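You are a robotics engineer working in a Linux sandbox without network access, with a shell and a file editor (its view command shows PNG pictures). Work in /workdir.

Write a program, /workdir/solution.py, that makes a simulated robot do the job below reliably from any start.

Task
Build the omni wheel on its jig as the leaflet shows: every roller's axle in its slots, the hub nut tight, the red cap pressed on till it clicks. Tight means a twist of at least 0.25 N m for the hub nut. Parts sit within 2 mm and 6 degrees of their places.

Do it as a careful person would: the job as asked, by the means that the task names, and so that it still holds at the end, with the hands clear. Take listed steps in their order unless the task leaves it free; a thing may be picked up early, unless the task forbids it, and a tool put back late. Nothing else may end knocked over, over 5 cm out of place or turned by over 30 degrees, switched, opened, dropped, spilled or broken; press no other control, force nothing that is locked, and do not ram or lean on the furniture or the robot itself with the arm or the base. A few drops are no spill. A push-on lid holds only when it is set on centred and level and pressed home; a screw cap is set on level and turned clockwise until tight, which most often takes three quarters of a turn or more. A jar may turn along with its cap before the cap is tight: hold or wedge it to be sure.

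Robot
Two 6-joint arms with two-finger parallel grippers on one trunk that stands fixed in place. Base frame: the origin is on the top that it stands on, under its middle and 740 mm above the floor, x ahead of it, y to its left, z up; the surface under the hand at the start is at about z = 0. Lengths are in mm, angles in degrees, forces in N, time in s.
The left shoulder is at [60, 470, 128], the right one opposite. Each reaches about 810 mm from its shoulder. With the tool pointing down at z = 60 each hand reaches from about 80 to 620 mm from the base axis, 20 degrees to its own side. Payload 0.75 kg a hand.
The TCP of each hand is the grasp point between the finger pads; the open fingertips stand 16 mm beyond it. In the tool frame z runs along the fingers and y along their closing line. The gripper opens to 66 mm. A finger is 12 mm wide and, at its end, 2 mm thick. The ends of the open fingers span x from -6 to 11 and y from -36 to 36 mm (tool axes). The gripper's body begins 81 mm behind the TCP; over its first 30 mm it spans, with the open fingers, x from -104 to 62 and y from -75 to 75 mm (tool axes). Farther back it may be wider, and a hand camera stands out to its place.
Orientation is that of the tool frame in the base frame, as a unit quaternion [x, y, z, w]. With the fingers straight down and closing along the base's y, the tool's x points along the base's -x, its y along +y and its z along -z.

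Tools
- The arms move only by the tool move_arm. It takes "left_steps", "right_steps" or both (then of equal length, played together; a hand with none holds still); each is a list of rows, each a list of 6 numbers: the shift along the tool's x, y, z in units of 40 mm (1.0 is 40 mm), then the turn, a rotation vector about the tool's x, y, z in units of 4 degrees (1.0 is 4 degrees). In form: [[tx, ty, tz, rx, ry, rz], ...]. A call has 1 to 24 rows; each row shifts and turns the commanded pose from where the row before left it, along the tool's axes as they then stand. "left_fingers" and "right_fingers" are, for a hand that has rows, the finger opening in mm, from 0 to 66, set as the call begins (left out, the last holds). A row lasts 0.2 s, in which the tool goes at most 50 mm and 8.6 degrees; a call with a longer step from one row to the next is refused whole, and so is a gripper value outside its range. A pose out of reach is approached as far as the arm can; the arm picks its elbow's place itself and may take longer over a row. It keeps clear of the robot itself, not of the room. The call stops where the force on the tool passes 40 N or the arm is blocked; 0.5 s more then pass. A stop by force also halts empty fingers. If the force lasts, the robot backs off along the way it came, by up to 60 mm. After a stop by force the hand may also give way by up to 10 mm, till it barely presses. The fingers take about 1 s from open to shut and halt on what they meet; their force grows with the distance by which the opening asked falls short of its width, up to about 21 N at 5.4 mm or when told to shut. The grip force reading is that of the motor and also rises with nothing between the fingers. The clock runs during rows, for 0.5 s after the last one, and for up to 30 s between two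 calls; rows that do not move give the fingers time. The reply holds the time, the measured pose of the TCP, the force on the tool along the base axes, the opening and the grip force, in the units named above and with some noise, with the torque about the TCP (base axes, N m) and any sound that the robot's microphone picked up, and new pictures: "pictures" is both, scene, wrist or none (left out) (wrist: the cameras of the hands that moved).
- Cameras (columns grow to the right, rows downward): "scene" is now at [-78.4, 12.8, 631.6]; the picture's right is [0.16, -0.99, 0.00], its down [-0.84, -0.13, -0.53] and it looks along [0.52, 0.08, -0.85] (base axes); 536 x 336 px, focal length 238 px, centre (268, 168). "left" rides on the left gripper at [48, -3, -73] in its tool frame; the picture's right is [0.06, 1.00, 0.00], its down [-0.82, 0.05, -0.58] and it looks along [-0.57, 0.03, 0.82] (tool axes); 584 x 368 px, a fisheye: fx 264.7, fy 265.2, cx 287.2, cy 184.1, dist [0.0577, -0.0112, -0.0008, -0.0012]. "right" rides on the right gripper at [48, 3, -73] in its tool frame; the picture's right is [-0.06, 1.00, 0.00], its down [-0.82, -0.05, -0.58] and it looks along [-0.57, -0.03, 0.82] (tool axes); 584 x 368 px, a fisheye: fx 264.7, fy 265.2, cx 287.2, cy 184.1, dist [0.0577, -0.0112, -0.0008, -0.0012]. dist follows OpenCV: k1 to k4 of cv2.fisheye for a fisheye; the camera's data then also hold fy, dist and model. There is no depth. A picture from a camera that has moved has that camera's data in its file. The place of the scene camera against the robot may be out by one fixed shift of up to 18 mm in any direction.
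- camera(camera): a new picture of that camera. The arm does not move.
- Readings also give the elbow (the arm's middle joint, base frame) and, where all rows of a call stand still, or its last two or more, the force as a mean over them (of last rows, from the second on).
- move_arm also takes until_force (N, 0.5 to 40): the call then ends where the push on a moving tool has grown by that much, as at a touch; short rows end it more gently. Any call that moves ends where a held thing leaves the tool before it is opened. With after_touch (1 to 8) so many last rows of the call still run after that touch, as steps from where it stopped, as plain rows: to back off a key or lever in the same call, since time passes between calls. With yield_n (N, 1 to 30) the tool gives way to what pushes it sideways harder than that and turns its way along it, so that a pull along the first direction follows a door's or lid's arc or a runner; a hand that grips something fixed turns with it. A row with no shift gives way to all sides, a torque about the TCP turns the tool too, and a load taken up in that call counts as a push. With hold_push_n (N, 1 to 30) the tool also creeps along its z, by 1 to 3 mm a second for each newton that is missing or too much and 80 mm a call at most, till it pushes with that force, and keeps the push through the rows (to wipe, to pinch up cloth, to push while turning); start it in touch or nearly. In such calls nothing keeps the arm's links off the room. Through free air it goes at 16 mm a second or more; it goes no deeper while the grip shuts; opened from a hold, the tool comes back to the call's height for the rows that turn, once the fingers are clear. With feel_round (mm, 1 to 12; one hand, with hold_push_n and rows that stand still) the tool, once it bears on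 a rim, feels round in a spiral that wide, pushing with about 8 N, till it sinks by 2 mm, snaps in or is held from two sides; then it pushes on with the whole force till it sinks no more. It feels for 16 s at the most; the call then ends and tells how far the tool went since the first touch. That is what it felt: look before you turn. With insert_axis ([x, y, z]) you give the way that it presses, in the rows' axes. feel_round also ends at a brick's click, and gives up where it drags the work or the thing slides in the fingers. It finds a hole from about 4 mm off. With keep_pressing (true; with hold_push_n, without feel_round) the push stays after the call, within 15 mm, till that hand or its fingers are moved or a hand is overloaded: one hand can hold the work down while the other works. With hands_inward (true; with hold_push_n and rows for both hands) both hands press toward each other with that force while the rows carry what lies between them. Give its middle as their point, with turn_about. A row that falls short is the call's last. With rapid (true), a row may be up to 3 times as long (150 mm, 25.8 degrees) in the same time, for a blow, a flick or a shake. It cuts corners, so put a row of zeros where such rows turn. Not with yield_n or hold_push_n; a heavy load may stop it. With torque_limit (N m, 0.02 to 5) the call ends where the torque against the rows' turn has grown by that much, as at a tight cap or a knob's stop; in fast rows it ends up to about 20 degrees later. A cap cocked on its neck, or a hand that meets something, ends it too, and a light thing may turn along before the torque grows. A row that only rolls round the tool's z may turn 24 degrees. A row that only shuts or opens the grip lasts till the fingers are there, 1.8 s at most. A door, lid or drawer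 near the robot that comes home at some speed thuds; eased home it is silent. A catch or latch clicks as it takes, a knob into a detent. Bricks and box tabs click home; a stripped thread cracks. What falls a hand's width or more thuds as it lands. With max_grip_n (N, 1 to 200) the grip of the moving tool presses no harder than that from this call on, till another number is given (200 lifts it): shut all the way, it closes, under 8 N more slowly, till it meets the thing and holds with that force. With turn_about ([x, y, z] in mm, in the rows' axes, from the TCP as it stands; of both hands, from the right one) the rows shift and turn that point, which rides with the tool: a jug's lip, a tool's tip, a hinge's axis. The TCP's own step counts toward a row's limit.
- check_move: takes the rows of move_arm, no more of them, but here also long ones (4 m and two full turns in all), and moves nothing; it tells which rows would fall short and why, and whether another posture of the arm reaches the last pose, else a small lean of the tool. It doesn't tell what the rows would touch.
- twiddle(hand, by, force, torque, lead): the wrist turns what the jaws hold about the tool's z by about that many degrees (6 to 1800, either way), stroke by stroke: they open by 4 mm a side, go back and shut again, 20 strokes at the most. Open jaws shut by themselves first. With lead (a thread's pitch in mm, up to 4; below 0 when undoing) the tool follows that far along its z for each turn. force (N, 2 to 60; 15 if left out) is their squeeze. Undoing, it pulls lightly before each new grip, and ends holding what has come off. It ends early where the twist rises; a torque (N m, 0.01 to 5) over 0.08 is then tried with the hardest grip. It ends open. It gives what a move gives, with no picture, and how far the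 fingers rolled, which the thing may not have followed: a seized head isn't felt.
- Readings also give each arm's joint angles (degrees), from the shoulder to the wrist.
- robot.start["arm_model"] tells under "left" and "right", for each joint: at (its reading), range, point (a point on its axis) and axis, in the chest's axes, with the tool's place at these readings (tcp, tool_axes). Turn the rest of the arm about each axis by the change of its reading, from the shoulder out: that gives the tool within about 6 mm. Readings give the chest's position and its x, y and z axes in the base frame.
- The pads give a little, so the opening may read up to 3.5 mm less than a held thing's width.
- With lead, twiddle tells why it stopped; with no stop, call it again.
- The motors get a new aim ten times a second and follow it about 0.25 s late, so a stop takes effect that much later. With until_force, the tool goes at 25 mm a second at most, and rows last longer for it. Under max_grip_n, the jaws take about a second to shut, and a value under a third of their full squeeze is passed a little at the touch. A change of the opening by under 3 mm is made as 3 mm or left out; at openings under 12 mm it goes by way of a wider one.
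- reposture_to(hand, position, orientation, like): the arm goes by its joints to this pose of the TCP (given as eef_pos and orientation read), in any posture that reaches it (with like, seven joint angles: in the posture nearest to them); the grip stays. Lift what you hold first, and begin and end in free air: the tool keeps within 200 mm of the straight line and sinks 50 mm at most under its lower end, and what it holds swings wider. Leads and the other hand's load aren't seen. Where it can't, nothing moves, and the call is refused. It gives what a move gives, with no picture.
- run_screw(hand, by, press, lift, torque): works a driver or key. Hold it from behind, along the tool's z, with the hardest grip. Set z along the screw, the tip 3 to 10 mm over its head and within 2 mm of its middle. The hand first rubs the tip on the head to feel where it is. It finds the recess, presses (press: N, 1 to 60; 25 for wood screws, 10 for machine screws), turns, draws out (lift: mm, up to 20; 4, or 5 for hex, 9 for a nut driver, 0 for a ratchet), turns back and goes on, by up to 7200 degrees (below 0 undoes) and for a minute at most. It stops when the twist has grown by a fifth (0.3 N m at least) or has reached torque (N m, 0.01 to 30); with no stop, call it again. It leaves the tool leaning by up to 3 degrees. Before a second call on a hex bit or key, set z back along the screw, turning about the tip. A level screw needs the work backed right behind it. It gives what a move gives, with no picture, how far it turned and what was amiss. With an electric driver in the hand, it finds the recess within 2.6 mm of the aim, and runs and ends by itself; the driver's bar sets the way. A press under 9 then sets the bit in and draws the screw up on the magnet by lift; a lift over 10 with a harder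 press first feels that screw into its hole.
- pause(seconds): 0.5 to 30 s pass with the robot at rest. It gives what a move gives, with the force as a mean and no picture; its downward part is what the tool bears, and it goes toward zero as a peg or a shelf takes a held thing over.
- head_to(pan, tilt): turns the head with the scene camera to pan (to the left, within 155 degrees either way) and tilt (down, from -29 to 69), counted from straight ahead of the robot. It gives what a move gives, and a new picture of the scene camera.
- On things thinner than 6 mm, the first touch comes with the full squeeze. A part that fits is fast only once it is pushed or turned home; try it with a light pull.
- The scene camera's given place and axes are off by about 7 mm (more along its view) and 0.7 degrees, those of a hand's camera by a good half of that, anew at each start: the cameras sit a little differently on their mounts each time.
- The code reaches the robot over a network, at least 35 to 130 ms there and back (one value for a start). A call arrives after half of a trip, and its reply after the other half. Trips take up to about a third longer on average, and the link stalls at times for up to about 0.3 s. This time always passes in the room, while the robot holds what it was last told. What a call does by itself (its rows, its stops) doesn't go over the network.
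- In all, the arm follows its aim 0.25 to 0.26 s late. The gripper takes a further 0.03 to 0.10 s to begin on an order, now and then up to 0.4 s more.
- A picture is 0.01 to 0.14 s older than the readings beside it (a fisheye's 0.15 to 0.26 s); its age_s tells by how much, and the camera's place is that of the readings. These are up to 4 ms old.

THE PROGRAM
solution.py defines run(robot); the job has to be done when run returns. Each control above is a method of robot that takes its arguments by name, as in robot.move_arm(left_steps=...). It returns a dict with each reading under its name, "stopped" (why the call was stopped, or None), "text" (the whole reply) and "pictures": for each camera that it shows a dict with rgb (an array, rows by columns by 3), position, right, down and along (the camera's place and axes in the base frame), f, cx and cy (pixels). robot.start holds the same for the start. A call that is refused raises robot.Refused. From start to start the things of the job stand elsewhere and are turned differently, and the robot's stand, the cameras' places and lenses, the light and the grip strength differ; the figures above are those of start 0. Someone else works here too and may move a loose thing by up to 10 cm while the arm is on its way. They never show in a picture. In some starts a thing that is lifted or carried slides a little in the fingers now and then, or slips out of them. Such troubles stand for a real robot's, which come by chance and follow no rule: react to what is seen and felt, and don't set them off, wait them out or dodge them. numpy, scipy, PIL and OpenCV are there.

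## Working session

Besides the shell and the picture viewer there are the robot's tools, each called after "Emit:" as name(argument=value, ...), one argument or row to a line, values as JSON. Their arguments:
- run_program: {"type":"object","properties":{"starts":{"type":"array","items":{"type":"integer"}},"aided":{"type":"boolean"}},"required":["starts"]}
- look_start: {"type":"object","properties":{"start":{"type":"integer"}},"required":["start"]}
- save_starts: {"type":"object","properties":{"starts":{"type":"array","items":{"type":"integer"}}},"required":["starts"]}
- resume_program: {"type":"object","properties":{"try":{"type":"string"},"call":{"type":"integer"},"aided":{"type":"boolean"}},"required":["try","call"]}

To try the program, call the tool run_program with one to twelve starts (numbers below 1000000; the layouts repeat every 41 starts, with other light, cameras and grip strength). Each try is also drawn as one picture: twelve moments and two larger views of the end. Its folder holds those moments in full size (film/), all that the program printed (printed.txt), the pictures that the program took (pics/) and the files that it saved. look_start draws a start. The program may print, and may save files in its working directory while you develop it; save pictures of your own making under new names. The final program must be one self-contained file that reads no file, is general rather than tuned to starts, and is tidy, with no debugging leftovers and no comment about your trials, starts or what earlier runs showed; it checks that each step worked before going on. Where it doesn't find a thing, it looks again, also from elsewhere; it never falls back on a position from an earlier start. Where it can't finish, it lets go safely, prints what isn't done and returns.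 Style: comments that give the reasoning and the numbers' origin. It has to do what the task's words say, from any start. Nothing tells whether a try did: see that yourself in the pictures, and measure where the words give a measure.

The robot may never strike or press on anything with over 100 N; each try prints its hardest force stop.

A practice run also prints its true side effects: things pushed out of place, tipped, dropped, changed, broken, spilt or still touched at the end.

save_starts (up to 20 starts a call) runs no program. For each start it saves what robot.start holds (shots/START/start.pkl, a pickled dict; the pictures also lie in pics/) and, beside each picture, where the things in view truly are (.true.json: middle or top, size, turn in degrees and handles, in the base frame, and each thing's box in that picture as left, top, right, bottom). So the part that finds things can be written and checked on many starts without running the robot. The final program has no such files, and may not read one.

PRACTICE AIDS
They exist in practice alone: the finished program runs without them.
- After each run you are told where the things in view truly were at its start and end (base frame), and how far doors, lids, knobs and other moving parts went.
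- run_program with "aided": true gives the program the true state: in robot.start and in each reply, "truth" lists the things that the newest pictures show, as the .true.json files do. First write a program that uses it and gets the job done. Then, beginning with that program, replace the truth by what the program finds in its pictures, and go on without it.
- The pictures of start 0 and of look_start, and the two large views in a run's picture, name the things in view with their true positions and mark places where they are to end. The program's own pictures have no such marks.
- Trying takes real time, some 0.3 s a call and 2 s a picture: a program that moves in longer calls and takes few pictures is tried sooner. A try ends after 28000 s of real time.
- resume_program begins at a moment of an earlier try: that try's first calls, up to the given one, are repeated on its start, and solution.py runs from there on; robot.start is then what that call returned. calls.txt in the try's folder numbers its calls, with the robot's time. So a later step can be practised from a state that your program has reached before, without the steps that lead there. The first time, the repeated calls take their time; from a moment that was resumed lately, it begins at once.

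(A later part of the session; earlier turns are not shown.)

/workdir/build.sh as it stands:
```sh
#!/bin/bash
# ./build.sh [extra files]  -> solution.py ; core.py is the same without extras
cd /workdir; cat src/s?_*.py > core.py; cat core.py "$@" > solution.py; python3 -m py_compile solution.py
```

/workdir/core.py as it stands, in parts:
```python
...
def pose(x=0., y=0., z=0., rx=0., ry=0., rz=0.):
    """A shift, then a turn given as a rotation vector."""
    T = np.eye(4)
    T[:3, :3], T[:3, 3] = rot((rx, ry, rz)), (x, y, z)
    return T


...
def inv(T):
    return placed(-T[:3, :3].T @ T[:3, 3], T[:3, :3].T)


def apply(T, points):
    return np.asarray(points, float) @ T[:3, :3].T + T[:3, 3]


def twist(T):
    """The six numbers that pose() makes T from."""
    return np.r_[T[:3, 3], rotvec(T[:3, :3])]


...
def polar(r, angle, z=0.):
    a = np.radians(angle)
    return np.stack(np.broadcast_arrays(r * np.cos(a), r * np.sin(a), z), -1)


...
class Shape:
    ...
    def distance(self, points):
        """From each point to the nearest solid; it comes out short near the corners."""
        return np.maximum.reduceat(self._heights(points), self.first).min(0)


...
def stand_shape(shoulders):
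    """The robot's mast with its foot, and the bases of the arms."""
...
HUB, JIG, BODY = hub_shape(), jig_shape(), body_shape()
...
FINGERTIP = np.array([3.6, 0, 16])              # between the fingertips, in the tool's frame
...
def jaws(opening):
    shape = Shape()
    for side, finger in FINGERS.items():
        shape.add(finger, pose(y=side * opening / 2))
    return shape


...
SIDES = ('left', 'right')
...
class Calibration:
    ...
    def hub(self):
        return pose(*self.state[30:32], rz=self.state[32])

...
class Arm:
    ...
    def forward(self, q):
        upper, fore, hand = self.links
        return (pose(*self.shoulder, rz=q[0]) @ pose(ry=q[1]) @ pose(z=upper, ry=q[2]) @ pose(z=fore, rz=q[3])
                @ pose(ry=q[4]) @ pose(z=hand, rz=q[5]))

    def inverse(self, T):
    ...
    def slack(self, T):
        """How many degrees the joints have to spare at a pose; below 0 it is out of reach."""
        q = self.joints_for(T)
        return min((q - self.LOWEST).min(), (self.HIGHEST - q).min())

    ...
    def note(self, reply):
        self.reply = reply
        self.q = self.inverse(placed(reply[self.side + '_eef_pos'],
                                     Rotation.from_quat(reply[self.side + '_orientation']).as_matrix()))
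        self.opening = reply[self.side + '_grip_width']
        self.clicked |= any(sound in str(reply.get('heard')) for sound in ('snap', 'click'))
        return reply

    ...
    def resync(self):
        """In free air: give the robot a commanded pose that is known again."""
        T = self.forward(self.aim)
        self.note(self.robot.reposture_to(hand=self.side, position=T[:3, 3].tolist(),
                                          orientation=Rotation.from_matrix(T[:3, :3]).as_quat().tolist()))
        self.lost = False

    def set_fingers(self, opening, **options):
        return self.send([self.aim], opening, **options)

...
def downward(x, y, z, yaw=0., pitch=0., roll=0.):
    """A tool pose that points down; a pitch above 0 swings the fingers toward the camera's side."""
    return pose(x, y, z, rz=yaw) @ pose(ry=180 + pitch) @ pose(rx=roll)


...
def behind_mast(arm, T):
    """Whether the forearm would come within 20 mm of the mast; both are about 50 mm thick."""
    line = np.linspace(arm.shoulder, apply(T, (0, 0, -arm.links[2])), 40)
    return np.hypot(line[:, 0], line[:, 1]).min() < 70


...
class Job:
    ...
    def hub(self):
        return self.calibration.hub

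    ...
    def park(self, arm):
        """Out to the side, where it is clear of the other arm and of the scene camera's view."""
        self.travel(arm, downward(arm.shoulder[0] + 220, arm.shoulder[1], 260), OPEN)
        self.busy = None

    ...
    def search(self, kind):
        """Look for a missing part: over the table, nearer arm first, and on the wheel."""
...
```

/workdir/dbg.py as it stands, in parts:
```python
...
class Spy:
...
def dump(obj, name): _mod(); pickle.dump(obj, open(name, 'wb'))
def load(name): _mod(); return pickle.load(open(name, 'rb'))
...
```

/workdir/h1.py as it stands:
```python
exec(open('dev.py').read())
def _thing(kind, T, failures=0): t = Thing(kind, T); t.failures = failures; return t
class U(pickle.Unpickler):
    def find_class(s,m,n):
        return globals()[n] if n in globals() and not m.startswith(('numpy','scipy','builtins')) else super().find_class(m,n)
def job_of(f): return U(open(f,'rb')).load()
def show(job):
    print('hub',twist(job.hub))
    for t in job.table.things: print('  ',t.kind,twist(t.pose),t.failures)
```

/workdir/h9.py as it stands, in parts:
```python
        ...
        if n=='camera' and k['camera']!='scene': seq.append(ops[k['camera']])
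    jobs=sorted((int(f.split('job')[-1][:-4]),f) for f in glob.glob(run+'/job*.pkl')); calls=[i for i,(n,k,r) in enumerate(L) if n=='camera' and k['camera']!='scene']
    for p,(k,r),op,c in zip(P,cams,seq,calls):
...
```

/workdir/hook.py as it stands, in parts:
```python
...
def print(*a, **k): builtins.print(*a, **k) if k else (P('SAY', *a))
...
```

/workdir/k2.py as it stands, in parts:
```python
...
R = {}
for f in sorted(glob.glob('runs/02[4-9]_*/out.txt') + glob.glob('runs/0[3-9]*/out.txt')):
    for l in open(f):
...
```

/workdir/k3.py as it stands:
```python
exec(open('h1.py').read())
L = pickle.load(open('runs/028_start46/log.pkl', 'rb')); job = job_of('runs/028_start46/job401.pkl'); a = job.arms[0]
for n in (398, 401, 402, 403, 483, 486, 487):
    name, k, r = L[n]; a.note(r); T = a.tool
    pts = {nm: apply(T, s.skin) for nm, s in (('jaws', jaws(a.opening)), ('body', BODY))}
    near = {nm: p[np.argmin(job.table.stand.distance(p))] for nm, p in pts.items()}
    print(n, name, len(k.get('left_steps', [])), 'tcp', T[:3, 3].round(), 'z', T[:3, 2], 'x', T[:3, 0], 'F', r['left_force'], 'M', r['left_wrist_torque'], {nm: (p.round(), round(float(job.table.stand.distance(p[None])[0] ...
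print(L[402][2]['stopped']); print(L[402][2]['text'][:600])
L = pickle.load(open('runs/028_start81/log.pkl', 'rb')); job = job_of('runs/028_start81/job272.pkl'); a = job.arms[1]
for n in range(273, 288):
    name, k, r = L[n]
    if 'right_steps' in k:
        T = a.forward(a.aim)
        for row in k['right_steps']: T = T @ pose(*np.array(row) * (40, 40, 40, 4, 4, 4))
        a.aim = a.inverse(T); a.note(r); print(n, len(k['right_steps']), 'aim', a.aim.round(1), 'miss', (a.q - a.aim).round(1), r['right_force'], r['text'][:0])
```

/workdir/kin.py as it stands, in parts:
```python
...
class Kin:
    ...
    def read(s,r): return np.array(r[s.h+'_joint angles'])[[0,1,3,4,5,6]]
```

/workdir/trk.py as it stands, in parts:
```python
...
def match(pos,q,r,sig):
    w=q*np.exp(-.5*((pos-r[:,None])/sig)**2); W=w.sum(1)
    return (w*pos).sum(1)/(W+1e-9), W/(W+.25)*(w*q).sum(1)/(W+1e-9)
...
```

```bash
cd /workdir && sed -i 's/    name, k, r = L\[n\]; a.note(r); T = a.tool/    name, k, r = L[n]\n    if "left_eef_pos" not in r: continue\n    a.note(r); T = a.tool/; s/(398, 401, 402, 403, 483, 486, 487)/(397, 399, 400, 402, 403, 482, 485, 487)/' k3.py && python3 k3.py
```

```text
397 move_arm 10 tcp [66. 63. 31.] z [-0.45 -0.15 -0.88] x [ 0.3  -0.95  0.01] F [0.2, 2.7, -3.3] M [-0.15, -0.04, 0.11] {'jaws': (array([36., 43., 40.]), 4), 'body': (array([ 41.,  36., 130.]), 25)}
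399 move_arm 1 tcp [66. 63. 32.] z [-0.45 -0.15 -0.88] x [ 0.3  -0.96  0.01] F [-0.5, 2.2, -2.6] M [-0.14, -0.08, 0.08] {'jaws': (array([36., 43., 40.]), 4), 'body': (array([ 41.,  37., 131.]), 26)}
400 move_arm 13 tcp [66. 63. 32.] z [-0.45 -0.15 -0.88] x [ 0.3  -0.96  0.01] F [-0.1, 2.0, -2.8] M [-0.12, -0.07, 0.06] {'jaws': (array([36., 43., 40.]), 4), 'body': (array([ 50.,  30., 127.]), 26)}
402 move_arm 22 tcp [70. 58. 32.] z [-0.46 -0.18 -0.87] x [ 0.25 -0.97  0.07] F [-0.5, 0.1, 4.3] M [-0.03, -0.21, 0.05] {'jaws': (array([36., 40., 34.]), 2), 'body': (array([ 43.,  39., 132.]), 27)}
403 move_arm 1 tcp [70. 58. 32.] z [-0.46 -0.18 -0.87] x [ 0.25 -0.97  0.07] F [-0.2, -0.2, 2.4] M [-0.1, -0.14, 0.08] {'jaws': (array([36., 40., 34.]), 2), 'body': (array([ 43.,  39., 132.]), 27)}
482 move_arm 10 tcp [65. 62. 31.] z [-0.45 -0.14 -0.88] x [ 0.29 -0.96  0.  ] F [0.2, 1.4, -2.8] M [-0.1, -0.04, 0.09] {'jaws': (array([35., 43., 39.]), 3), 'body': (array([ 48.,  29., 126.]), 24)}
485 move_arm 13 tcp [66. 59. 30.] z [-0.45 -0.16 -0.88] x [ 0.29 -0.96  0.02] F [0.8, 3.3, 10.0] M [0.28, -0.21, -0.03] {'jaws': (array([37., 39., 39.]), 1), 'body': (array([ 49.,  28., 126.]), 23)}
487 move_arm 24 tcp [66. 59. 31.] z [-0.46 -0.19 -0.87] x [ 0.31 -0.95  0.04] F [-1.1, 1.9, 3.4] M [-0.19, -0.16, -0.05] {'jaws': (array([34., 39., 34.]), 0), 'body': (array([ 40.,  43., 131.]), 26)}
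stopped in row 3 (left hand): the force on the tool passed its limit at 40 N (the readings are from after the stop); the commanded pose is now the measured one
t: 635.9
left_eef_pos: [67.4, 61.3, 26.7]
left_orientation: [0.732, -0.639, -0.119, 0.204]
left_force: [-0.5, 0.1, 4.3]
left_wrist_torque: [-0.03, -0.21, 0.05]
left_grip_width: 64.8
left_grasp_force: 0.0
left_joint angles: [76.0, 19.5, 0.0, 109.1, 34.3, 54.3, 152.6]
left_elbow: [98.0, 318.0, 390.9]
right_eef_pos: [277.7, -461.5, 258.2]
right_orientation: [0.024, 0.999, 0.023, 0.007]
right_force: [0.5, 0.3, 0.3]
right_wrist_torque: [-0.01, 0.0, 0.0]
right_grip_width: 65.9
right_grasp_force: 0.1
right_joint angles: [-0.2, -27.0, 0.0, 110.2, 2.7, 96.0, 2.9]
right_elbow: [-22.9, -469.7, 421.9]
lef
274 21 aim [ 60.7 -23.5 136.2  -1.9  66.7  30.8] miss [ 0.3  0.6  0.3 -0.2 -0.2  0.5] [2.1, 1.1, 0.4] 
276 7 aim [ 59.8 -17.2 141.9  -1.7  54.9  29.8] miss [ 0.1  0.8  0.3 -0.1 -0.4  0.1] [0.1, 0.4, -0.5] 
278 7 aim [ 59.7 -15.1 144.9  -1.8  46.6  29.5] miss [ 0.1 -0.3 -1.8 -0.   5.4  0.4] [0.6, -0.5, 3.5] 
279 3 aim [ 59.6 -19.3 144.7  -1.7  47.1  29.3] miss [ 0.3  0.3 -1.5 -0.2  4.9  0.6] [1.9, 1.1, -1.5] 
280 3 aim [ 59.7 -19.3 144.9  -1.7  46.8  29.4] miss [-0.2  0.4 -1.6  0.1  5.1 -0. ] [0.4, -1.1, -1.8] 
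281 3 aim [ 59.4 -19.4 145.   -1.6  46.8  29. ] miss [ 0.4  0.3 -1.6 -0.3  5.2  0.5] [-0.9, -0.9, -1.7] 
282 3 aim [ 59.5 -19.4 145.   -1.7  46.7  29.3] miss [-0.2  0.4 -1.6 -0.   5.1  0. ] [-0.3, 1.3, -1.8] 
283 3 aim [ 59.4 -19.4 145.1  -1.7  46.6  29.1] miss [ 0.3  0.4 -1.3 -0.2  4.9  0.6] [-0.6, 0.4, -2.9] 
284 3 aim [ 59.5 -19.5 145.2  -1.7  46.6  29.3] miss [ 0.2  0.4 -1.4 -0.2  5.   0.6] [-0.1, -0.5, -2.9] 
285 15 aim [ 59.5 -10.6 143.9  -1.7  51.4  29.5] miss [ 0.1 -5.4 -1.  -0.2  4.3  0.1] [0.5, -0.6, -2.5] 
286 13 aim [ 59.4  -7.5 143.1  -1.8  55.2  29.4] miss [ 0.1 -8.  -0.5 -0.2  0.8  0.1] [-0.4, -2.7, -0.5] 
287 2 aim [ 59.3 -15.8 143.   -1.8  55.5  29.3] miss [ 0.2 -7.  -0.4 -0.2  0.9  0.3] [0.8, 2.2, -3.1] 
```

```bash
cd /workdir && cat > k4.py <<'EOF'
import pickle, glob, re, collections
for f, ns in (('runs/028_start46/log.pkl', (400, 485)), ('runs/028_start81/log.pkl', (278, 286, 300))):
    L = pickle.load(open(f, 'rb'))
    for n in ns:
        r = L[n][2]; print(n, {k: v for k, v in r.items() if not re.match('left_|right_|text|truth|chest|head', k)}); print('   ', r['text'].split('\n')[-2:])
C = collections.Counter()
for f in sorted(glob.glob('runs/02[4-8]*/log.pkl')):
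    L = pickle.load(open(f, 'rb')); c = collections.Counter()
    for name, k, r in L[1:]:
        for key in r:
            if not re.match('left_(eef|ori|force|wrist|grip|grasp|joint|elbow)|right_(eef|ori|force|wrist|grip|grasp|joint|elbow)|text|truth|chest|head|t$|stopped', key): c[key] += 1
    print(f[5:16], dict(c))
EOF
python3 k4.py
```

```text
400 {'stopped': None, 't': 634.5, 'left hand out of reach, approached as far as the arm can': "row 1 (row 1: the arm would meet the robot's body; short by 15.0 mm and 1.0 degrees)", "left joints allow a turn about the tool's z of": [110.0, 0.0]}
    ['chest axes: [[1.0, 0.0, 0.0], [0.0, 1.0, 0.0], [0.0, 0.0, 1.0]]', 'head pan, tilt: [6.4, 65.8]']
485 {'stopped': None, 't': 760.4, 'left hand out of reach, approached as far as the arm can': "row 1 (row 1: the arm would meet the robot's body; short by 14.0 mm and 2.0 degrees)", "left joints allow a turn about the tool's z of": [110.0, 0.0], 'stops so far': '1, the hardest at 40 N'}
    ['head pan, tilt: [6.4, 65.8]', 'stops so far: 1, the hardest at 40 N']
278 {'stopped': None, 't': 510.2, 'right hand out of reach, approached as far as the arm can': "row 2 (row 2: the arm would meet the robot's body; short by 4.0 mm and 1.0 degrees)", "right joints allow a turn about the tool's z of": [0.0, -70.0]}
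    ['chest axes: [[1.0, 0.0, 0.0], [0.0, 1.0, 0.0], [0.0, 0.0, 1.0]]', 'head pan, tilt: [-2.9, 67.0]']
286 {'stopped': None, 't': 524.8, 'right hand out of reach, approached as far as the arm can': "row 13 (row 13: the arm would meet the robot's body; short by 9.0 mm and 3.0 degrees)", "right joints allow a turn about the tool's z of": [0.0, -70.0]}
    ['chest axes: [[1.0, 0.0, 0.0], [0.0, 1.0, 0.0], [0.0, 0.0, 1.0]]', 'head pan, tilt: [-2.9, 67.0]']
300 {'stopped': None, 't': 551.6, "right joints allow a turn about the tool's z of": [80.0, -260.0]}
    ['chest axes: [[1.0, 0.0, 0.0], [0.0, 1.0, 0.0], [0.0, 0.0, 1.0]]', 'head pan, tilt: [-2.9, 67.0]']
024_start18 {"left joints allow a turn about the tool's z of": 50, 'taken': 40, "right joints allow a turn about the tool's z of": 12, 'left_mean force': 8, 'right_mean force': 8}
024_start20 {"left joints allow a turn about the tool's z of": 371, 'taken': 126, "right joints allow a turn about the tool's z of": 154, 'left_mean force': 44, 'right_mean force': 44, 'heard': 1}
024_start25 {"left joints allow a turn about the tool's z of": 146, 'taken': 131, "right joints allow a turn about the tool's z of": 351, 'left_mean force': 47, 'right_mean force': 47, 'heard': 1}
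025_start10 {"left joints allow a turn about the tool's z of": 447, 'taken': 136, "right joints allow a turn about the tool's z of": 206, 'left_mean force': 50, 'right_mean force': 50, 'heard': 1}
025_start18 {"left joints allow a turn about the tool's z of": 257, 'taken': 113, "right joints allow a turn about the tool's z of": 57, 'left_mean force': 33, 'right_mean force': 33, 'stops so far': 116}
025_start2/ {"left joints allow a turn about the tool's z of": 154, 'taken': 73, "right joints allow a turn about the tool's z of": 13, 'left_mean force': 19, 'right_mean force': 19}
025_start27 {"left joints allow a turn about the tool's z of": 130, 'taken': 308, "right joints allow a turn about the tool's z of": 650, 'left_mean force': 49, 'right_mean force': 49, 'heard': 1}
025_start3/ {"left joints allow a turn about the tool's z of": 120, 'taken': 119, "right joints allow a turn about the tool's z of": 230, 'left_mean force': 31, 'right_mean force': 31}
025_start4/ {"left joints allow a turn about the tool's z of": 351, 'taken': 126, "right joints allow a turn about the tool's z of": 164, 'left_mean force': 43, 'right_mean force': 43, 'heard': 1}
026_start18 {"left joints allow a turn about the tool's z of": 429, 'taken': 129, "right joints allow a turn about the tool's z of": 107, 'left_mean force': 48, 'right_mean force': 48, 'heard': 1}
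026_start2/ {"left joints allow a turn about the tool's z of": 416, 'taken': 126, "right joints allow a turn about the tool's z of": 89, 'left_mean force': 44, 'right_mean force': 44, 'heard': 1}
026_start3/ {"left joints allow a turn about the tool's z of": 169, 'taken': 138, "right joints allow a turn about the tool's z of": 465, 'left_mean force': 52, 'right_mean force': 52, 'heard': 1}
027_start41 {"left joints allow a turn about the tool's z of": 417, 'taken': 133, "right joints allow a turn about the tool's z of": 106, 'left_mean force': 48, 'right_mean force': 48, 'heard': 1}
027_start42 {"left joints allow a turn about the tool's z of": 446, 'taken': 131, "right joints allow a turn about the tool's z of": 97, 'left_mean force': 45, 'right_mean force': 45, 'heard': 1}
027_start49 {"left joints allow a turn about the tool's z of": 11, 'taken': 38, "right joints allow a turn about the tool's z of": 58, 'left_mean force': 4, 'right_mean force': 4, 'heard': 1}
027_start54 {"left joints allow a turn about the tool's z of": 197, 'taken': 124, "right joints allow a turn about the tool's z of": 333, 'left_mean force': 43, 'right_mean force': 43, 'heard': 1}
027_start56 {"left joints allow a turn about the tool's z of": 106, 'taken': 127, "right joints allow a turn about the tool's z of": 407, 'left_mean force': 48, 'right_mean force': 48, 'heard': 1}
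027_start57 {"left joints allow a turn about the tool's z of": 41, 'taken': 33, "right joints allow a turn about the tool's z of": 12, 'left_mean force': 1, 'right_mean force': 1, 'heard': 1}
027_start64 {"left joints allow a turn about the tool's z of": 411, 'taken': 140, "right joints allow a turn about the tool's z of": 166, 'left_mean force': 47, 'right_mean force': 47, 'heard': 1}
027_start75 {"left joints allow a turn about the tool's z of": 135, 'taken': 139, "right joints allow a turn about the tool's z of": 440, 'left_mean force': 50, 'right_mean force': 50, 'heard': 1}
028_start46 {"left joints allow a turn about the tool's z of": 264, 'taken': 127, "right joints allow a turn about the tool's z of": 93, 'left_mean force': 31, 'right_mean force': 31, 'left hand out of reach, approached as far as the arm can': 14, 'stops so far': 61}
028_start48 {"left joints allow a turn about the tool's z of": 197, 'taken': 126, "right joints allow a turn about the tool's z of": 350, 'left_mean force': 43, 'right_mean force': 43, 'heard': 1}
028_start49 {"left joints allow a turn about the tool's z of": 431, 'taken': 143, "right joints allow a turn about the tool's z of": 145, 'left_mean force': 50, 'right_mean force': 50, 'heard': 1}
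028_start53 {"left joints allow a turn about the tool's z of": 91, 'taken': 133, "right joints allow a turn about the tool's z of": 511, 'left_mean force': 48, 'right_mean force': 48, 'heard': 1}
028_start57 {"left joints allow a turn about the tool's z of": 457, 'taken': 136, "right joints allow a turn about the tool's z of": 131, 'left_mean force': 52, 'right_mean force': 52, 'heard': 1}
028_start60 {"left joints allow a turn about the tool's z of": 473, 'taken': 141, "right joints allow a turn about the tool's z of": 97, 'left_mean force': 52, 'right_mean force': 52, 'heard': 1}
028_start63 {"left joints allow a turn about the tool's z of": 94, 'taken': 131, "right joints allow a turn about the tool's z of": 477, 'left_mean force': 46, 'right_mean force': 46, 'heard': 1}
028_start72 {"left joints allow a turn about the tool's z of": 62, 'taken': 133, "right joints allow a turn about the tool's z of": 518, 'left_mean force': 47, 'right_mean force': 47, 'heard': 1}
028_start73 {"left joints allow a turn about the tool's z of": 149, 'taken': 130, "right joints allow a turn about the tool's z of": 416, 'left_mean force': 49, 'right_mean force': 49, 'heard': 1}
028_start74 {"left joints allow a turn about the tool's z of": 426, 'taken': 134, "right joints allow a turn about the tool's z of": 119, 'left_mean force': 48, 'right_mean force': 48, 'heard': 1}
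028_start77 {"left joints allow a turn about the tool's z of": 473, 'taken': 139, "right joints allow a turn about the tool's z of": 103, 'left_mean force': 49, 'right_mean force': 49, 'heard': 1}
028_start81 {"left joints allow a turn about the tool's z of": 137, 'taken': 110, "right joints allow a turn about the tool's z of": 246, 'left_mean force': 16, 'right_mean force': 16, 'right hand out of reach, approached as far as the arm can': 6}
```

```bash
cd /workdir && cat > probe5.py <<'EOF'
def run(robot):
    robot = Spy(robot); job = Job(robot); rng = np.random.default_rng(1); out = []
    for arm in job.arms: job.park(arm); arm.resync()
    arm = job.arms[0]; stand = job.table.stand
    def check(T, pre):
        rows = [(twist(inv(a) @ b) / (40, 40, 40, 4, 4, 4)).tolist() for a, b in ((arm.forward(arm.aim), pre), (pre, T))]
        try: r = robot.check_move(left_steps=rows)
        except robot.Refused as e: r = dict(text=str(e))
        return r['text']
    for opening in (62, 30):
        arm.set_fingers(opening); arm.set_fingers(opening); n = 0
        while n < 220:
            a, r = rng.uniform(-30, 100), rng.uniform(50, 150)
            lean = rng.uniform(0, 45); b = a + rng.normal(0, 40)
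            T = pose(*polar(r, a, rng.choice([rng.uniform(5, 40), rng.uniform(5, 200)]))) @ pose(0, 0, 0, *polar(lean, b + 90)) @ downward(0, 0, 0, rng.uniform(0, 360)) @ pose(*-FINGERTIP)
            d = min(stand.distance(apply(T, s.skin)).min() for s in (jaws(opening), BODY))
            if not -25 < d < 20 or arm.slack(T) < 3 or behind_mast(arm, T): continue
            n += 1; out.append(('mast', opening, T, check(T, pose(*polar(90, a, 40)) @ T)))
    n = 0
    while n < 260:
        a, r = rng.uniform(-110, 30), rng.uniform(110, 260)
        T = pose(*arm.shoulder[:2], 0) @ pose(*polar(r, a, rng.choice([rng.uniform(5, 40), rng.uniform(5, 200)]))) @ downward(0, 0, 0, rng.uniform(0, 360), rng.choice([0, 0, rng.uniform(-30, 30)]), rng.choice([0, 0, rng.uniform(-25, 25)])) @ pose(*-FINGERTIP)
        if arm.slack(T) < 1: continue
        n += 1; out.append(('base', 30, T, check(T, pose(*polar(100, a, 60)) @ T)))
    pickle.dump([(k, o, T, arm.inverse(T), t) for k, o, T, t in out], open('probe.pkl', 'wb'))
EOF
./build.sh dbg.py probe5.py
```

```text
(no output)
```

Emit:
run_program(
  starts=[46],
  aided=true,
)

```text
start 46: the program ran to its end; ended at 47 s after 709 calls; force stops 0; side effects: none; picture: runs/029_start46/film.png
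truly, at the start (base frame, mm): rubber roller middle [124.0, 97.0, 12.0], turned -176.0 degrees; rubber roller middle [291.0, 453.0, 12.0], turned 69.0 degrees; rubber roller middle [383.0, 379.0, 12.0], turned 50.0 degrees; rubber roller middle [239.0, 336.0, 12.0], turned 120.0 degrees; rubber roller middle [386.0, 61.0, 12.0], turned 173.0 degrees; rubber roller middle [119.0, -69.0, 12.0], turned -167.0 degrees; rubber roller middle [112.0, 39.0, 12.0], turned 29.0 degrees; rubber roller middle [370.0, -17.0, 12.0], turned 162.0 degrees; rubber roller middle [455.0, -211.0, 12.0], turned 145.0 degrees; rubber roller middle [94.0, -135.0, 12.0], turned 6.0 degrees; middle plate middle [74.0, 281.0, 18.0], turned -8.0 degrees; cover plate middle [181.0, -322.0, 9.0], turned -137.0 degrees; hub nut middle [366.0, -224.0, 6.0], turned -39.0 degrees; thread cap middle [396.0, 304.0, 7.0], turned -174.0 degrees; roller rack middle [290.0, 220.0, 10.0], turned -90.0 degrees; hub plate middle [248.0, 50.0, 66.0], turned -90.0 degrees
truly, at the end (base frame, mm): rubber roller middle [124.0, 97.0, 12.0], turned -176.0 degrees; rubber roller middle [291.0, 453.0, 12.0], turned 69.0 degrees; rubber roller middle [383.0, 379.0, 12.0], turned 50.0 degrees; rubber roller middle [239.0, 336.0, 12.0], turned 120.0 degrees; rubber roller middle [386.0, 61.0, 12.0], turned 173.0 degrees; rubber roller middle [119.0, -69.0, 12.0], turned -167.0 degrees; rubber roller middle [112.0, 39.0, 12.0], turned 29.0 degrees; rubber roller middle [370.0, -17.0, 12.0], turned 162.0 degrees; rubber roller middle [455.0, -211.0, 12.0], turned 145.0 degrees; rubber roller middle [94.0, -135.0, 12.0], turned 6.0 degrees; middle plate middle [74.0, 281.0, 18.0], turned -8.0 degrees; cover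 plate middle [181.0, -322.0, 9.0], turned -137.0 degrees; hub nut middle [366.0, -224.0, 6.0], turned -39.0 degrees; thread cap middle [396.0, 304.0, 7.0], turned -174.0 degrees; roller rack middle [290.0, 220.0, 10.0], turned -90.0 degrees; roller rack middle [290.0, -120.0, 10.0], turned -90.0 degrees
```

```bash
cd /workdir && ./build.sh dbg.py hook.py && cat > k5.py <<'EOF'
exec(open('h1.py').read())
import re, collections
D = pickle.load(open('runs/029_start46/probe.pkl', 'rb')); job = job_of('runs/028_start46/job401.pkl')
print(collections.Counter((k, re.sub(r'[\d.]+', '#', t)[:230]) for k, o, T, q, t in D).most_common(8))
EOF
python3 k5.py
```

```text
[(('mast', 'every row is in reach'), 245), (('base', 'every row is in reach'), 188), (('mast', 'left hand would fall short: row #, # (row #: joint # at its end (# is at the shoulder); short by # mm and # degrees; another posture of the arm reaches the last pose)'), 54), (('mast', "left hand would fall short: row # (row #: the arm would meet the robot's body; short by # mm and # degrees; no clear posture reaches the last pose from here)"), 52), (('base', 'left hand would fall short: row #, # (row #: joint # at its end (# is at the shoulder); short by # mm and # degrees; another posture of the arm reaches the last pose)'), 22), (('base', "left hand would fall short: row # (row #: the arm would meet the robot's body; short by # mm and # degrees; no clear posture reaches the last pose from here)"), 22), (('mast', 'left hand would fall short: row #, # (row #: joint # at its end (# is at the shoulder); short by # mm and # degrees; no clear posture reaches the last pose from here)'), 20), (('mast', "left hand would fall short: row # (row #: the arm would meet the robot's body; short by # mm and # degrees; no clear posture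 reaches the last pose from here; it does with the tool turned by [-#, -#, #] degrees about the base axes)"), 14)]
```

```bash
cd /workdir && cat > k5.py <<'EOF'
exec(open('h1.py').read())
import re, collections
D = pickle.load(open('runs/029_start46/probe.pkl', 'rb')); job = job_of('runs/028_start46/job401.pkl'); arm = job.arms[0]
stand = stand_shape([a.shoulder for a in job.arms])
rows = []
for k, o, T, q, t in D:
    if 'every row' in t: y = 0
    elif re.search(r"short: row 2 \(row 2: the arm would meet", t): y = float(re.search(r'short by ([\d.]+) mm', t)[1]) + .01
    else: continue
    rows.append((k, o, T, q, y))
M = [r for r in rows if r[0] == 'mast']
feat = []
for k, o, T, q, y in M:
    j, b = apply(T, jaws(o).skin), apply(T, BODY.skin)
    dj, db = stand.distance(j), stand.distance(b)
    feat.append((y, dj.min(), j[dj.argmin(), 2], db.min(), b[db.argmin(), 2], *BODY.skin[db.argmin()]))
F = np.array(feat); d = np.minimum(F[:, 1], F[:, 3])
for lo in range(-25, 20, 5):
    for nm, m in (('jaws', F[:, 1] < F[:, 3]), ('body', F[:, 1] >= F[:, 3])):
        s = m & (d >= lo) & (d < lo + 5); print(lo, nm, s.sum(), (F[s, 0] > 0).sum(), end=' | ')
    print()
print('refused though my distance > 0'); print(F[(F[:, 0] > 0) & (d > 0)].round())
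B = [r for r in rows if r[0] == 'base']
G = np.array([(y, np.hypot(*(apply(T, FINGERTIP) - arm.shoulder)[:2]), apply(T, FINGERTIP)[2], *q[1:], min(stand.distance(apply(T, s.skin)).min() for s in (jaws(o), BODY))) for k, o, T, q, y in B])
print('base refused: short, r, z, q1..q5, my dist'); print(G[G[:, 0] > 0].round())
EOF
python3 k5.py
```

```text
-25 jaws 6 6 | -25 body 6 3 | 
-20 jaws 12 12 | -20 body 21 11 | 
-15 jaws 13 13 | -15 body 27 9 | 
-10 jaws 15 15 | -10 body 14 4 | 
-5 jaws 30 18 | -5 body 18 2 | 
0 jaws 19 3 | 0 body 14 1 | 
5 jaws 18 0 | 5 body 19 2 | 
10 jaws 28 0 | 10 body 38 0 | 
15 jaws 22 0 | 15 body 24 0 | 
refused though my distance > 0
[[   5.    0.   41.   35.  133.   27.   68.  -72.]
 [   3.    0.   20.    1.  115.   64.   13.  -70.]
 [   5.   50.   59.    5.  182. -106.    4.  -93.]
 [   3.    2.   26.   21.  125.   26.  -75.  -72.]
 [  24.   28.  159.    1.  207.  -77.   27.  -93.]
 [  22.   15.  231.    7.  265.  -27.   68.  -72.]]
base refused: short, r, z, q1..q5, my dist
[[  44.  119.    9.  -22.  150.    0.   51.  -53.  -16.]
 [   8.  134.   36.  -25.  146.    9.   57.    6.    9.]
 [   5.  170.   29.  -21.  150.  -33.   49.   96.    7.]
 [  16.  147.   19.  -17.  145.    0.   52.  -72.    3.]
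 [  36.  119.   13.  -23.  150.   -0.   53.   73.  -16.]
 [  33.  119.   11.  -23.  151.    0.   52.  -98.  -15.]
 [  40.  117.   39.  -26.  151.  -28.   69.  128.  -16.]
 [  38.  119.   21.  -26.  150.    0.   56. -141.  -11.]
 [  17.  136.   22.  -20.  146.    0.   54.  -61.   -2.]
 [  10.  149.   19.  -16.  145.    0.   51.  -80.    6.]
 [   4.  147.   19.   -8.  145.  -26.   58.  -46.    6.]
 [  14.  130.   31.  -23.  147.  -13.   60. -160.    9.]
 [  21.  124.   32.   -6.  139.  -14.   68.  -27.    2.]
 [  24.  135.   17.  -18.  147.   13.   54. -112.   -3.]
 [  38.  146.   22.  -35.  155.  -15.   45.  -45.  -12.]
 [  36.  115.   40.  -30.  147.   -0.   63.  124.  -11.]
 [  12.  147.   27.  -19.  145.   -0.   54.  133.    9.]
 [  26.  131.   15.  -13.  147.   19.   57.   51.   -5.]
 [  58.  113.   29.  -38.  158.   28.   67.   68.  -23.]
 [  13.  139.   30.  -20.  145.    0.   56.  -43.    5.]
 [  51.  110.    7.  -23.  155.   25.   55.  -28.  -25.]
 [  21.  145.    7.  -15.  147.    0.   48. -140.    0.]
 [  24.  114.   31.  -23.  147.    9.   61.  -32.   -0.]
 [  20.  114.   18.  -25.  150.  -10.   56.   12.   -5.]
 [   8.  151.   23.  -17.  144.    0.   52.   76.    9.]
 [   8.  189.   28.  -26.  152.  -18.   35.  131.    5.]
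 [   7.  167.   34.  -14.  145.  -31.   58.  164.    9.]
 [  22.  140.   13.  -17.  147.    0.   50.  -70.   -2.]
 [   5.  160.   14.  -12.  143.   -0.   49.   46.   16.]
 [   4.  127.   65.  -11.  135.   14.   77.  -59.   14.]
 [  25.  122.   36.  -16.  141.    6.   65.  -64.    0.]
 [   5.  152.   24.  -11.  140.    6.   58.  122.   14.]
 [  10.  212.   20.  -18.  149.   -3.   27.   96.    8.]
 [  20.  119.   46.  -28.  145.    0.   63.  -26.    0.]
 [  20.  121.   30.  -27.  148.   -0.   59.  154.   -4.]
 [   6.  126.   34.  -24.  146.    0.   59.   -5.   11.]
 [  14.  166.   19.  -28.  154.   -7.   37.  -72.    3.]
 [  38.  121.   15.  -23.  150.   -3.   54.  -82.  -12.]
 [  36.  119.    5.  -20.  151.    0.   50.  -24.  -11.]
 [  15.  140.   18.  -18.  146.   -0.   52.   25.    6.]
 [  49.  113.    5.  -27.  154.   -7.   49.   -9.  -18.]
 [  33.  156.   18.  -21.  154.   36.   50.   44.   -6.]
 [  25.  118.   37.  -29.  147.    0.   61. -103.  -10.]
 [  36.  118.    7.  -21.  151.   -0.   51.   32.  -13.]]
```

```bash
cd /workdir && cat >> k5.py <<'EOF'
print('-----')
P = [(np.concatenate([apply(T, s.skin) for s in (jaws(o), BODY)]), y > 0) for k, o, T, q, y in B]
P = [(np.hypot(*(p - arm.shoulder)[:, :2].T), p[:, 2], y) for p, y in P]; Y = np.array([y for *_, y in P])
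for H in (30, 50, 75, 100, 130, 160):
    for R2 in (0, 60, 80):
        r = np.array([min(r[z < H].min(initial=999), r[z < 200].min() + 118 - R2) for r, z, y in P])
        R = r[Y].max(); print(H, R2, 'R', R.round(), 'allowed but excluded', (r[~Y] < R).sum(), 'of', (~Y).sum(), 'least allowed', np.sort(r[~Y])[:3].round())
EOF
python3 k5.py | sed -n '/-----/,$p'
```

```text
-----
30 0 R 211.0 allowed but excluded 71 of 188 least allowed [118. 126. 132.]
30 60 R 151.0 allowed but excluded 36 of 188 least allowed [88. 90. 95.]
30 80 R 134.0 allowed but excluded 39 of 188 least allowed [68. 70. 75.]
50 0 R 211.0 allowed but excluded 94 of 188 least allowed [118. 118. 121.]
50 60 R 151.0 allowed but excluded 43 of 188 least allowed [88. 90. 95.]
50 80 R 131.0 allowed but excluded 35 of 188 least allowed [68. 70. 75.]
75 0 R 120.0 allowed but excluded 8 of 188 least allowed [108. 112. 114.]
75 60 R 120.0 allowed but excluded 13 of 188 least allowed [88. 90. 95.]
75 80 R 120.0 allowed but excluded 21 of 188 least allowed [68. 70. 75.]
100 0 R 114.0 allowed but excluded 14 of 188 least allowed [84. 85. 89.]
100 60 R 114.0 allowed but excluded 15 of 188 least allowed [84. 85. 88.]
100 80 R 114.0 allowed but excluded 25 of 188 least allowed [68. 70. 75.]
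130 0 R 105.0 allowed but excluded 31 of 188 least allowed [64. 67. 72.]
130 60 R 105.0 allowed but excluded 32 of 188 least allowed [64. 67. 72.]
130 80 R 105.0 allowed but excluded 34 of 188 least allowed [64. 67. 68.]
160 0 R 100.0 allowed but excluded 34 of 188 least allowed [56. 59. 61.]
160 60 R 100.0 allowed but excluded 34 of 188 least allowed [56. 59. 61.]
160 80 R 100.0 allowed but excluded 34 of 188 least allowed [56. 59. 61.]
```

```bash
cd /workdir && cat > k6.py <<'EOF'
exec(open('h1.py').read())
import re
for run in sorted(glob.glob('runs/02[5-8]_*')):
    txt = open(run + '/out.txt').read().split('\n')
    if not any('pressed' in l for l in txt): continue
    L = pickle.load(open(run + '/log.pkl', 'rb'))
    job = job_of(sorted(glob.glob(run + '/job*.pkl'), key=lambda f: int(f.split('job')[-1][:-4]))[-1])
    for i, l in enumerate(txt):
        if 'pressed' in l:
            n1 = int(l[1:].split()[0]); n0 = int(txt[i - 1][1:].split()[0]); side = 'left' if 'left_steps' in L[n1][1] else 'right'; a = job.arms[SIDES.index(side)]
            seq = []
            for n in range(n0, n1 + 1):
                if side + '_force' in L[n][2]: a.note(L[n][2]); seq.append((*(apply(a.tool, FINGERTIP) - job.hub[:3, 3]), L[n][2][side + '_force'][2], a.opening))
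            seq = np.array(seq); k = np.linspace(0, len(seq) - 1, 7).astype(int)
            print(run[5:], side[0], 'top' if seq[0, 4] < 5 else 'grip', l.split()[3][0], 'xy', seq[0, :2].round(1), (seq[-1, :2] - seq[0, :2]).round(1), ' '.join(f'{z:.1f}/{f:.0f}' for z, f in seq[k][:, 2:4]))
EOF
python3 k6.py; grep -A22 "pressed False .-0.4" runs/028_start53/out.txt | cut -c1-150
```

```text
025_start10 l grip F xy [-1.7  1.3] [ 1.2 -2.9] 110.3/-2 110.0/8 109.8/12 109.1/17 105.8/20 105.8/27 106.0/37
025_start10 l top T xy [ 0.9 -0.1] [ 1.  -0.9] 122.5/-1 122.2/8 122.2/11 122.1/15 122.1/18 122.0/20 120.9/23
025_start27 r grip F xy [-1.  -0.1] [2.1 2.3] 109.3/2 109.1/9 109.1/14 109.1/19 107.3/21 104.9/28 104.9/35
025_start27 r top T xy [-0.7  0.7] [0.  0.5] 121.7/5 121.7/7 121.7/11 121.7/14 121.7/17 121.5/21 120.9/26
025_start4 l grip T xy [0.3 0.7] [-0.3 -0.5] 113.8/-3 113.8/3 111.2/0 111.3/12 111.3/15 111.3/18 110.0/18
026_start18 l grip T xy [ 0.6 -0.8] [-0.2 -1.4] 112.2/1 110.0/6 109.9/12 109.9/15 109.8/17 109.7/22 108.9/23
026_start2 l grip T xy [2.4 0.7] [ 0.4 -1. ] 111.0/-1 111.1/1 109.8/10 109.8/12 109.7/15 109.6/16 108.5/16
026_start3 l grip F xy [-0.3  1. ] [ 2.4 -9.2] 111.6/1 111.3/11 111.3/15 111.3/19 109.7/20 107.5/28 108.2/36
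026_start3 r top T xy [ 0.  -1.1] [0.2 0.3] 121.8/-0 121.2/4 121.1/10 121.0/13 120.9/17 120.8/19 120.2/24
027_start41 l grip T xy [ 0.5 -0.1] [-0.1 -1.1] 114.0/-1 114.2/2 111.7/3 111.1/9 111.0/13 110.9/15 110.0/16
027_start42 l grip T xy [0.3 0.8] [ 0.2 -1.1] 112.4/-2 112.7/-3 112.8/-0 112.4/3 109.5/9 109.4/12 108.6/12
027_start54 l grip T xy [-0.3  0.3] [0.4 0.1] 111.9/-2 109.8/7 109.9/7 109.8/12 109.7/16 109.6/17 108.6/18
027_start56 l grip T xy [ 0.4 -0.8] [ 1.1 -1.6] 113.8/-2 112.0/8 111.7/10 111.7/12 111.7/16 111.8/17 111.2/19
027_start64 l grip T xy [0.3 0. ] [-0.2 -0.3] 111.3/-2 111.4/1 109.2/3 108.3/10 108.2/11 108.2/12 107.2/16
027_start75 r grip T xy [-0.9  0.2] [0.5 0.3] 110.9/0 108.2/5 108.1/9 108.0/11 107.9/15 108.0/16 107.0/15
028_start48 r grip T xy [0.3 1.5] [ 0.2 -0.1] 110.8/-1 110.8/1 110.6/4 108.3/8 108.2/11 108.1/12 107.4/15
028_start49 l grip T xy [ 1.3 -1.3] [ 0.3 -0.1] 112.4/-1 112.4/2 110.2/2 109.1/6 109.0/12 108.9/15 108.0/14
028_start53 r grip F xy [-1.6 -2.1] [1.6 2.6] 110.8/-2 109.7/2 109.4/11 109.1/14 108.0/16 106.7/19 103.9/19
028_start53 r top F xy [ 1.7 -1.4] [3.9 1.7] 121.4/-1 121.3/9 121.2/14 121.1/18 120.8/20 119.9/27 120.0/35
028_start53 r top T xy [ 0.2 -0.2] [2.4 2.6] 122.2/-0 121.4/5 121.4/12 121.3/15 121.2/19 121.2/22 120.0/29
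028_start57 l grip T xy [0.1 1. ] [-1.1 -1. ] 112.8/-0 112.3/2 110.3/2 109.9/10 109.6/12 109.4/14 108.5/16
028_start60 l grip T xy [-0.2 -0.1] [ 0.6 -0.2] 110.5/3 110.6/4 110.5/6 110.5/7 110.5/10 110.3/13 109.5/13
028_start63 r grip F xy [-0.7 -0.8] [1.8 2.2] 112.8/-1 111.6/2 110.8/10 110.9/15 110.6/19 109.0/19 105.1/18
028_start63 r top T xy [-0.8 -0.8] [0.9 0.9] 122.1/1 121.7/2 121.3/8 121.3/13 121.3/16 121.3/18 120.3/19
028_start72 r grip F xy [0.4 0.6] [1.2 2.8] 111.1/0 110.4/2 109.7/10 109.6/15 109.4/19 108.1/21 104.9/22
028_start72 r top T xy [0.6 0.5] [0.  0.6] 121.8/1 121.7/9 121.7/13 121.7/16 121.6/19 121.6/23 120.9/27
028_start73 r grip T xy [ 0.3 -0.7] [0.3 2.8] 110.7/0 110.4/8 110.3/11 110.3/15 110.3/18 110.4/20 109.4/24
028_start74 l grip T xy [ 2.  -0.4] [ 0.3 -0.7] 114.2/-1 113.9/2 111.5/10 111.4/13 111.1/15 111.0/18 109.6/19
028_start77 l grip T xy [0.6 0.7] [ 0.1 -1.5] 112.0/1 111.3/2 110.1/8 110.0/10 110.0/13 110.2/16 109.4/15
[661 1009s]    pressed False [-0.4, 1.0, 19.3] ([300.0, -100.0, 114.0], -103.0, 1)
[665 1014s]    wheel r 0.74 623 [-0.06 -0.04 -0.04 -0.    0.05  0.01] yaw 176.6 
[665 1014s]   SEAT cap True 0.78 147 [-0.4  -0.37  1.39 -0.37  0.67  0.  ] ([300.0, -100.0, 114.0], -103.0, 0)
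[667 1016s]    wheel r 0.73 722 [ 0.12  0.03  0.1   0.11  0.01 -0.02] yaw 176.6 
[667 1016s]   SEAT cap True 0.77 147 [-0.64 -0.75  0.18 -0.09 -0.01  0.  ] ([300.0, -100.0, 114.0], -103.0, 0)
[669 1020s]    settle 1 [ 0.7  -0.34  0.18] [ 0.23 -0.02  0.04]
[671 1023s]    sink left -0.6 [-1.3, -0.8, -1.2]
[694 1042s]    pressed False [-3.0, -4.9, 34.8] ([302.0, -99.0, 114.0], -100.0, 11)
[697 1047s] INSPECT cap 1
[699 1051s]    wheel r 0.72 780 [-0.62 -0.1  -0.18 -0.08  0.15  0.27] yaw 176.7 
[699 1051s]   SEAT cap True 0.8 148 [ 0.04 -0.01  1.86 -0.64 -0.92 -0.  ] ([300.0, -100.0, 114.0], -82.0, 0)
[699 1051s] SAY the cap does not click
[704 1058s]    wheel r 0.75 737 [0.04 0.16 0.14 0.13 0.01 0.2 ] yaw 176.8 
[704 1058s]   SEAT cap True 0.79 147 [-0.4  -0.35  0.77 -0.23  0.14  0.  ] ([300.0, -100.0, 114.0], -82.0, 0)
[710 1067s]    settle 5 [ 0.25  0.59 -0.31] [ 0.1   0.46 -0.68]
[711 1068s]    sink left 0.4 [-1.2, 0.0, -0.5]
[731 1085s]    pressed True [-2.3, -3.1, 29.1] ([301.0, -99.0, 113.0], -81.0, 3)
[734 1090s] INSPECT cap 1
[736 1093s]    wheel r 0.71 779 [-0.31 -0.3  -0.18 -0.12  0.16  0.26] yaw 176.8 
[736 1093s]   SEAT cap True 0.78 148 [ 0.23 -0.53 -0.55 -0.56 -0.1  -0.  ] ([300.0, -100.0, 113.0], -81.0, 0)
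[737 1099s] SAY The wheel is built.
[737 1099s] END cpu 67
```

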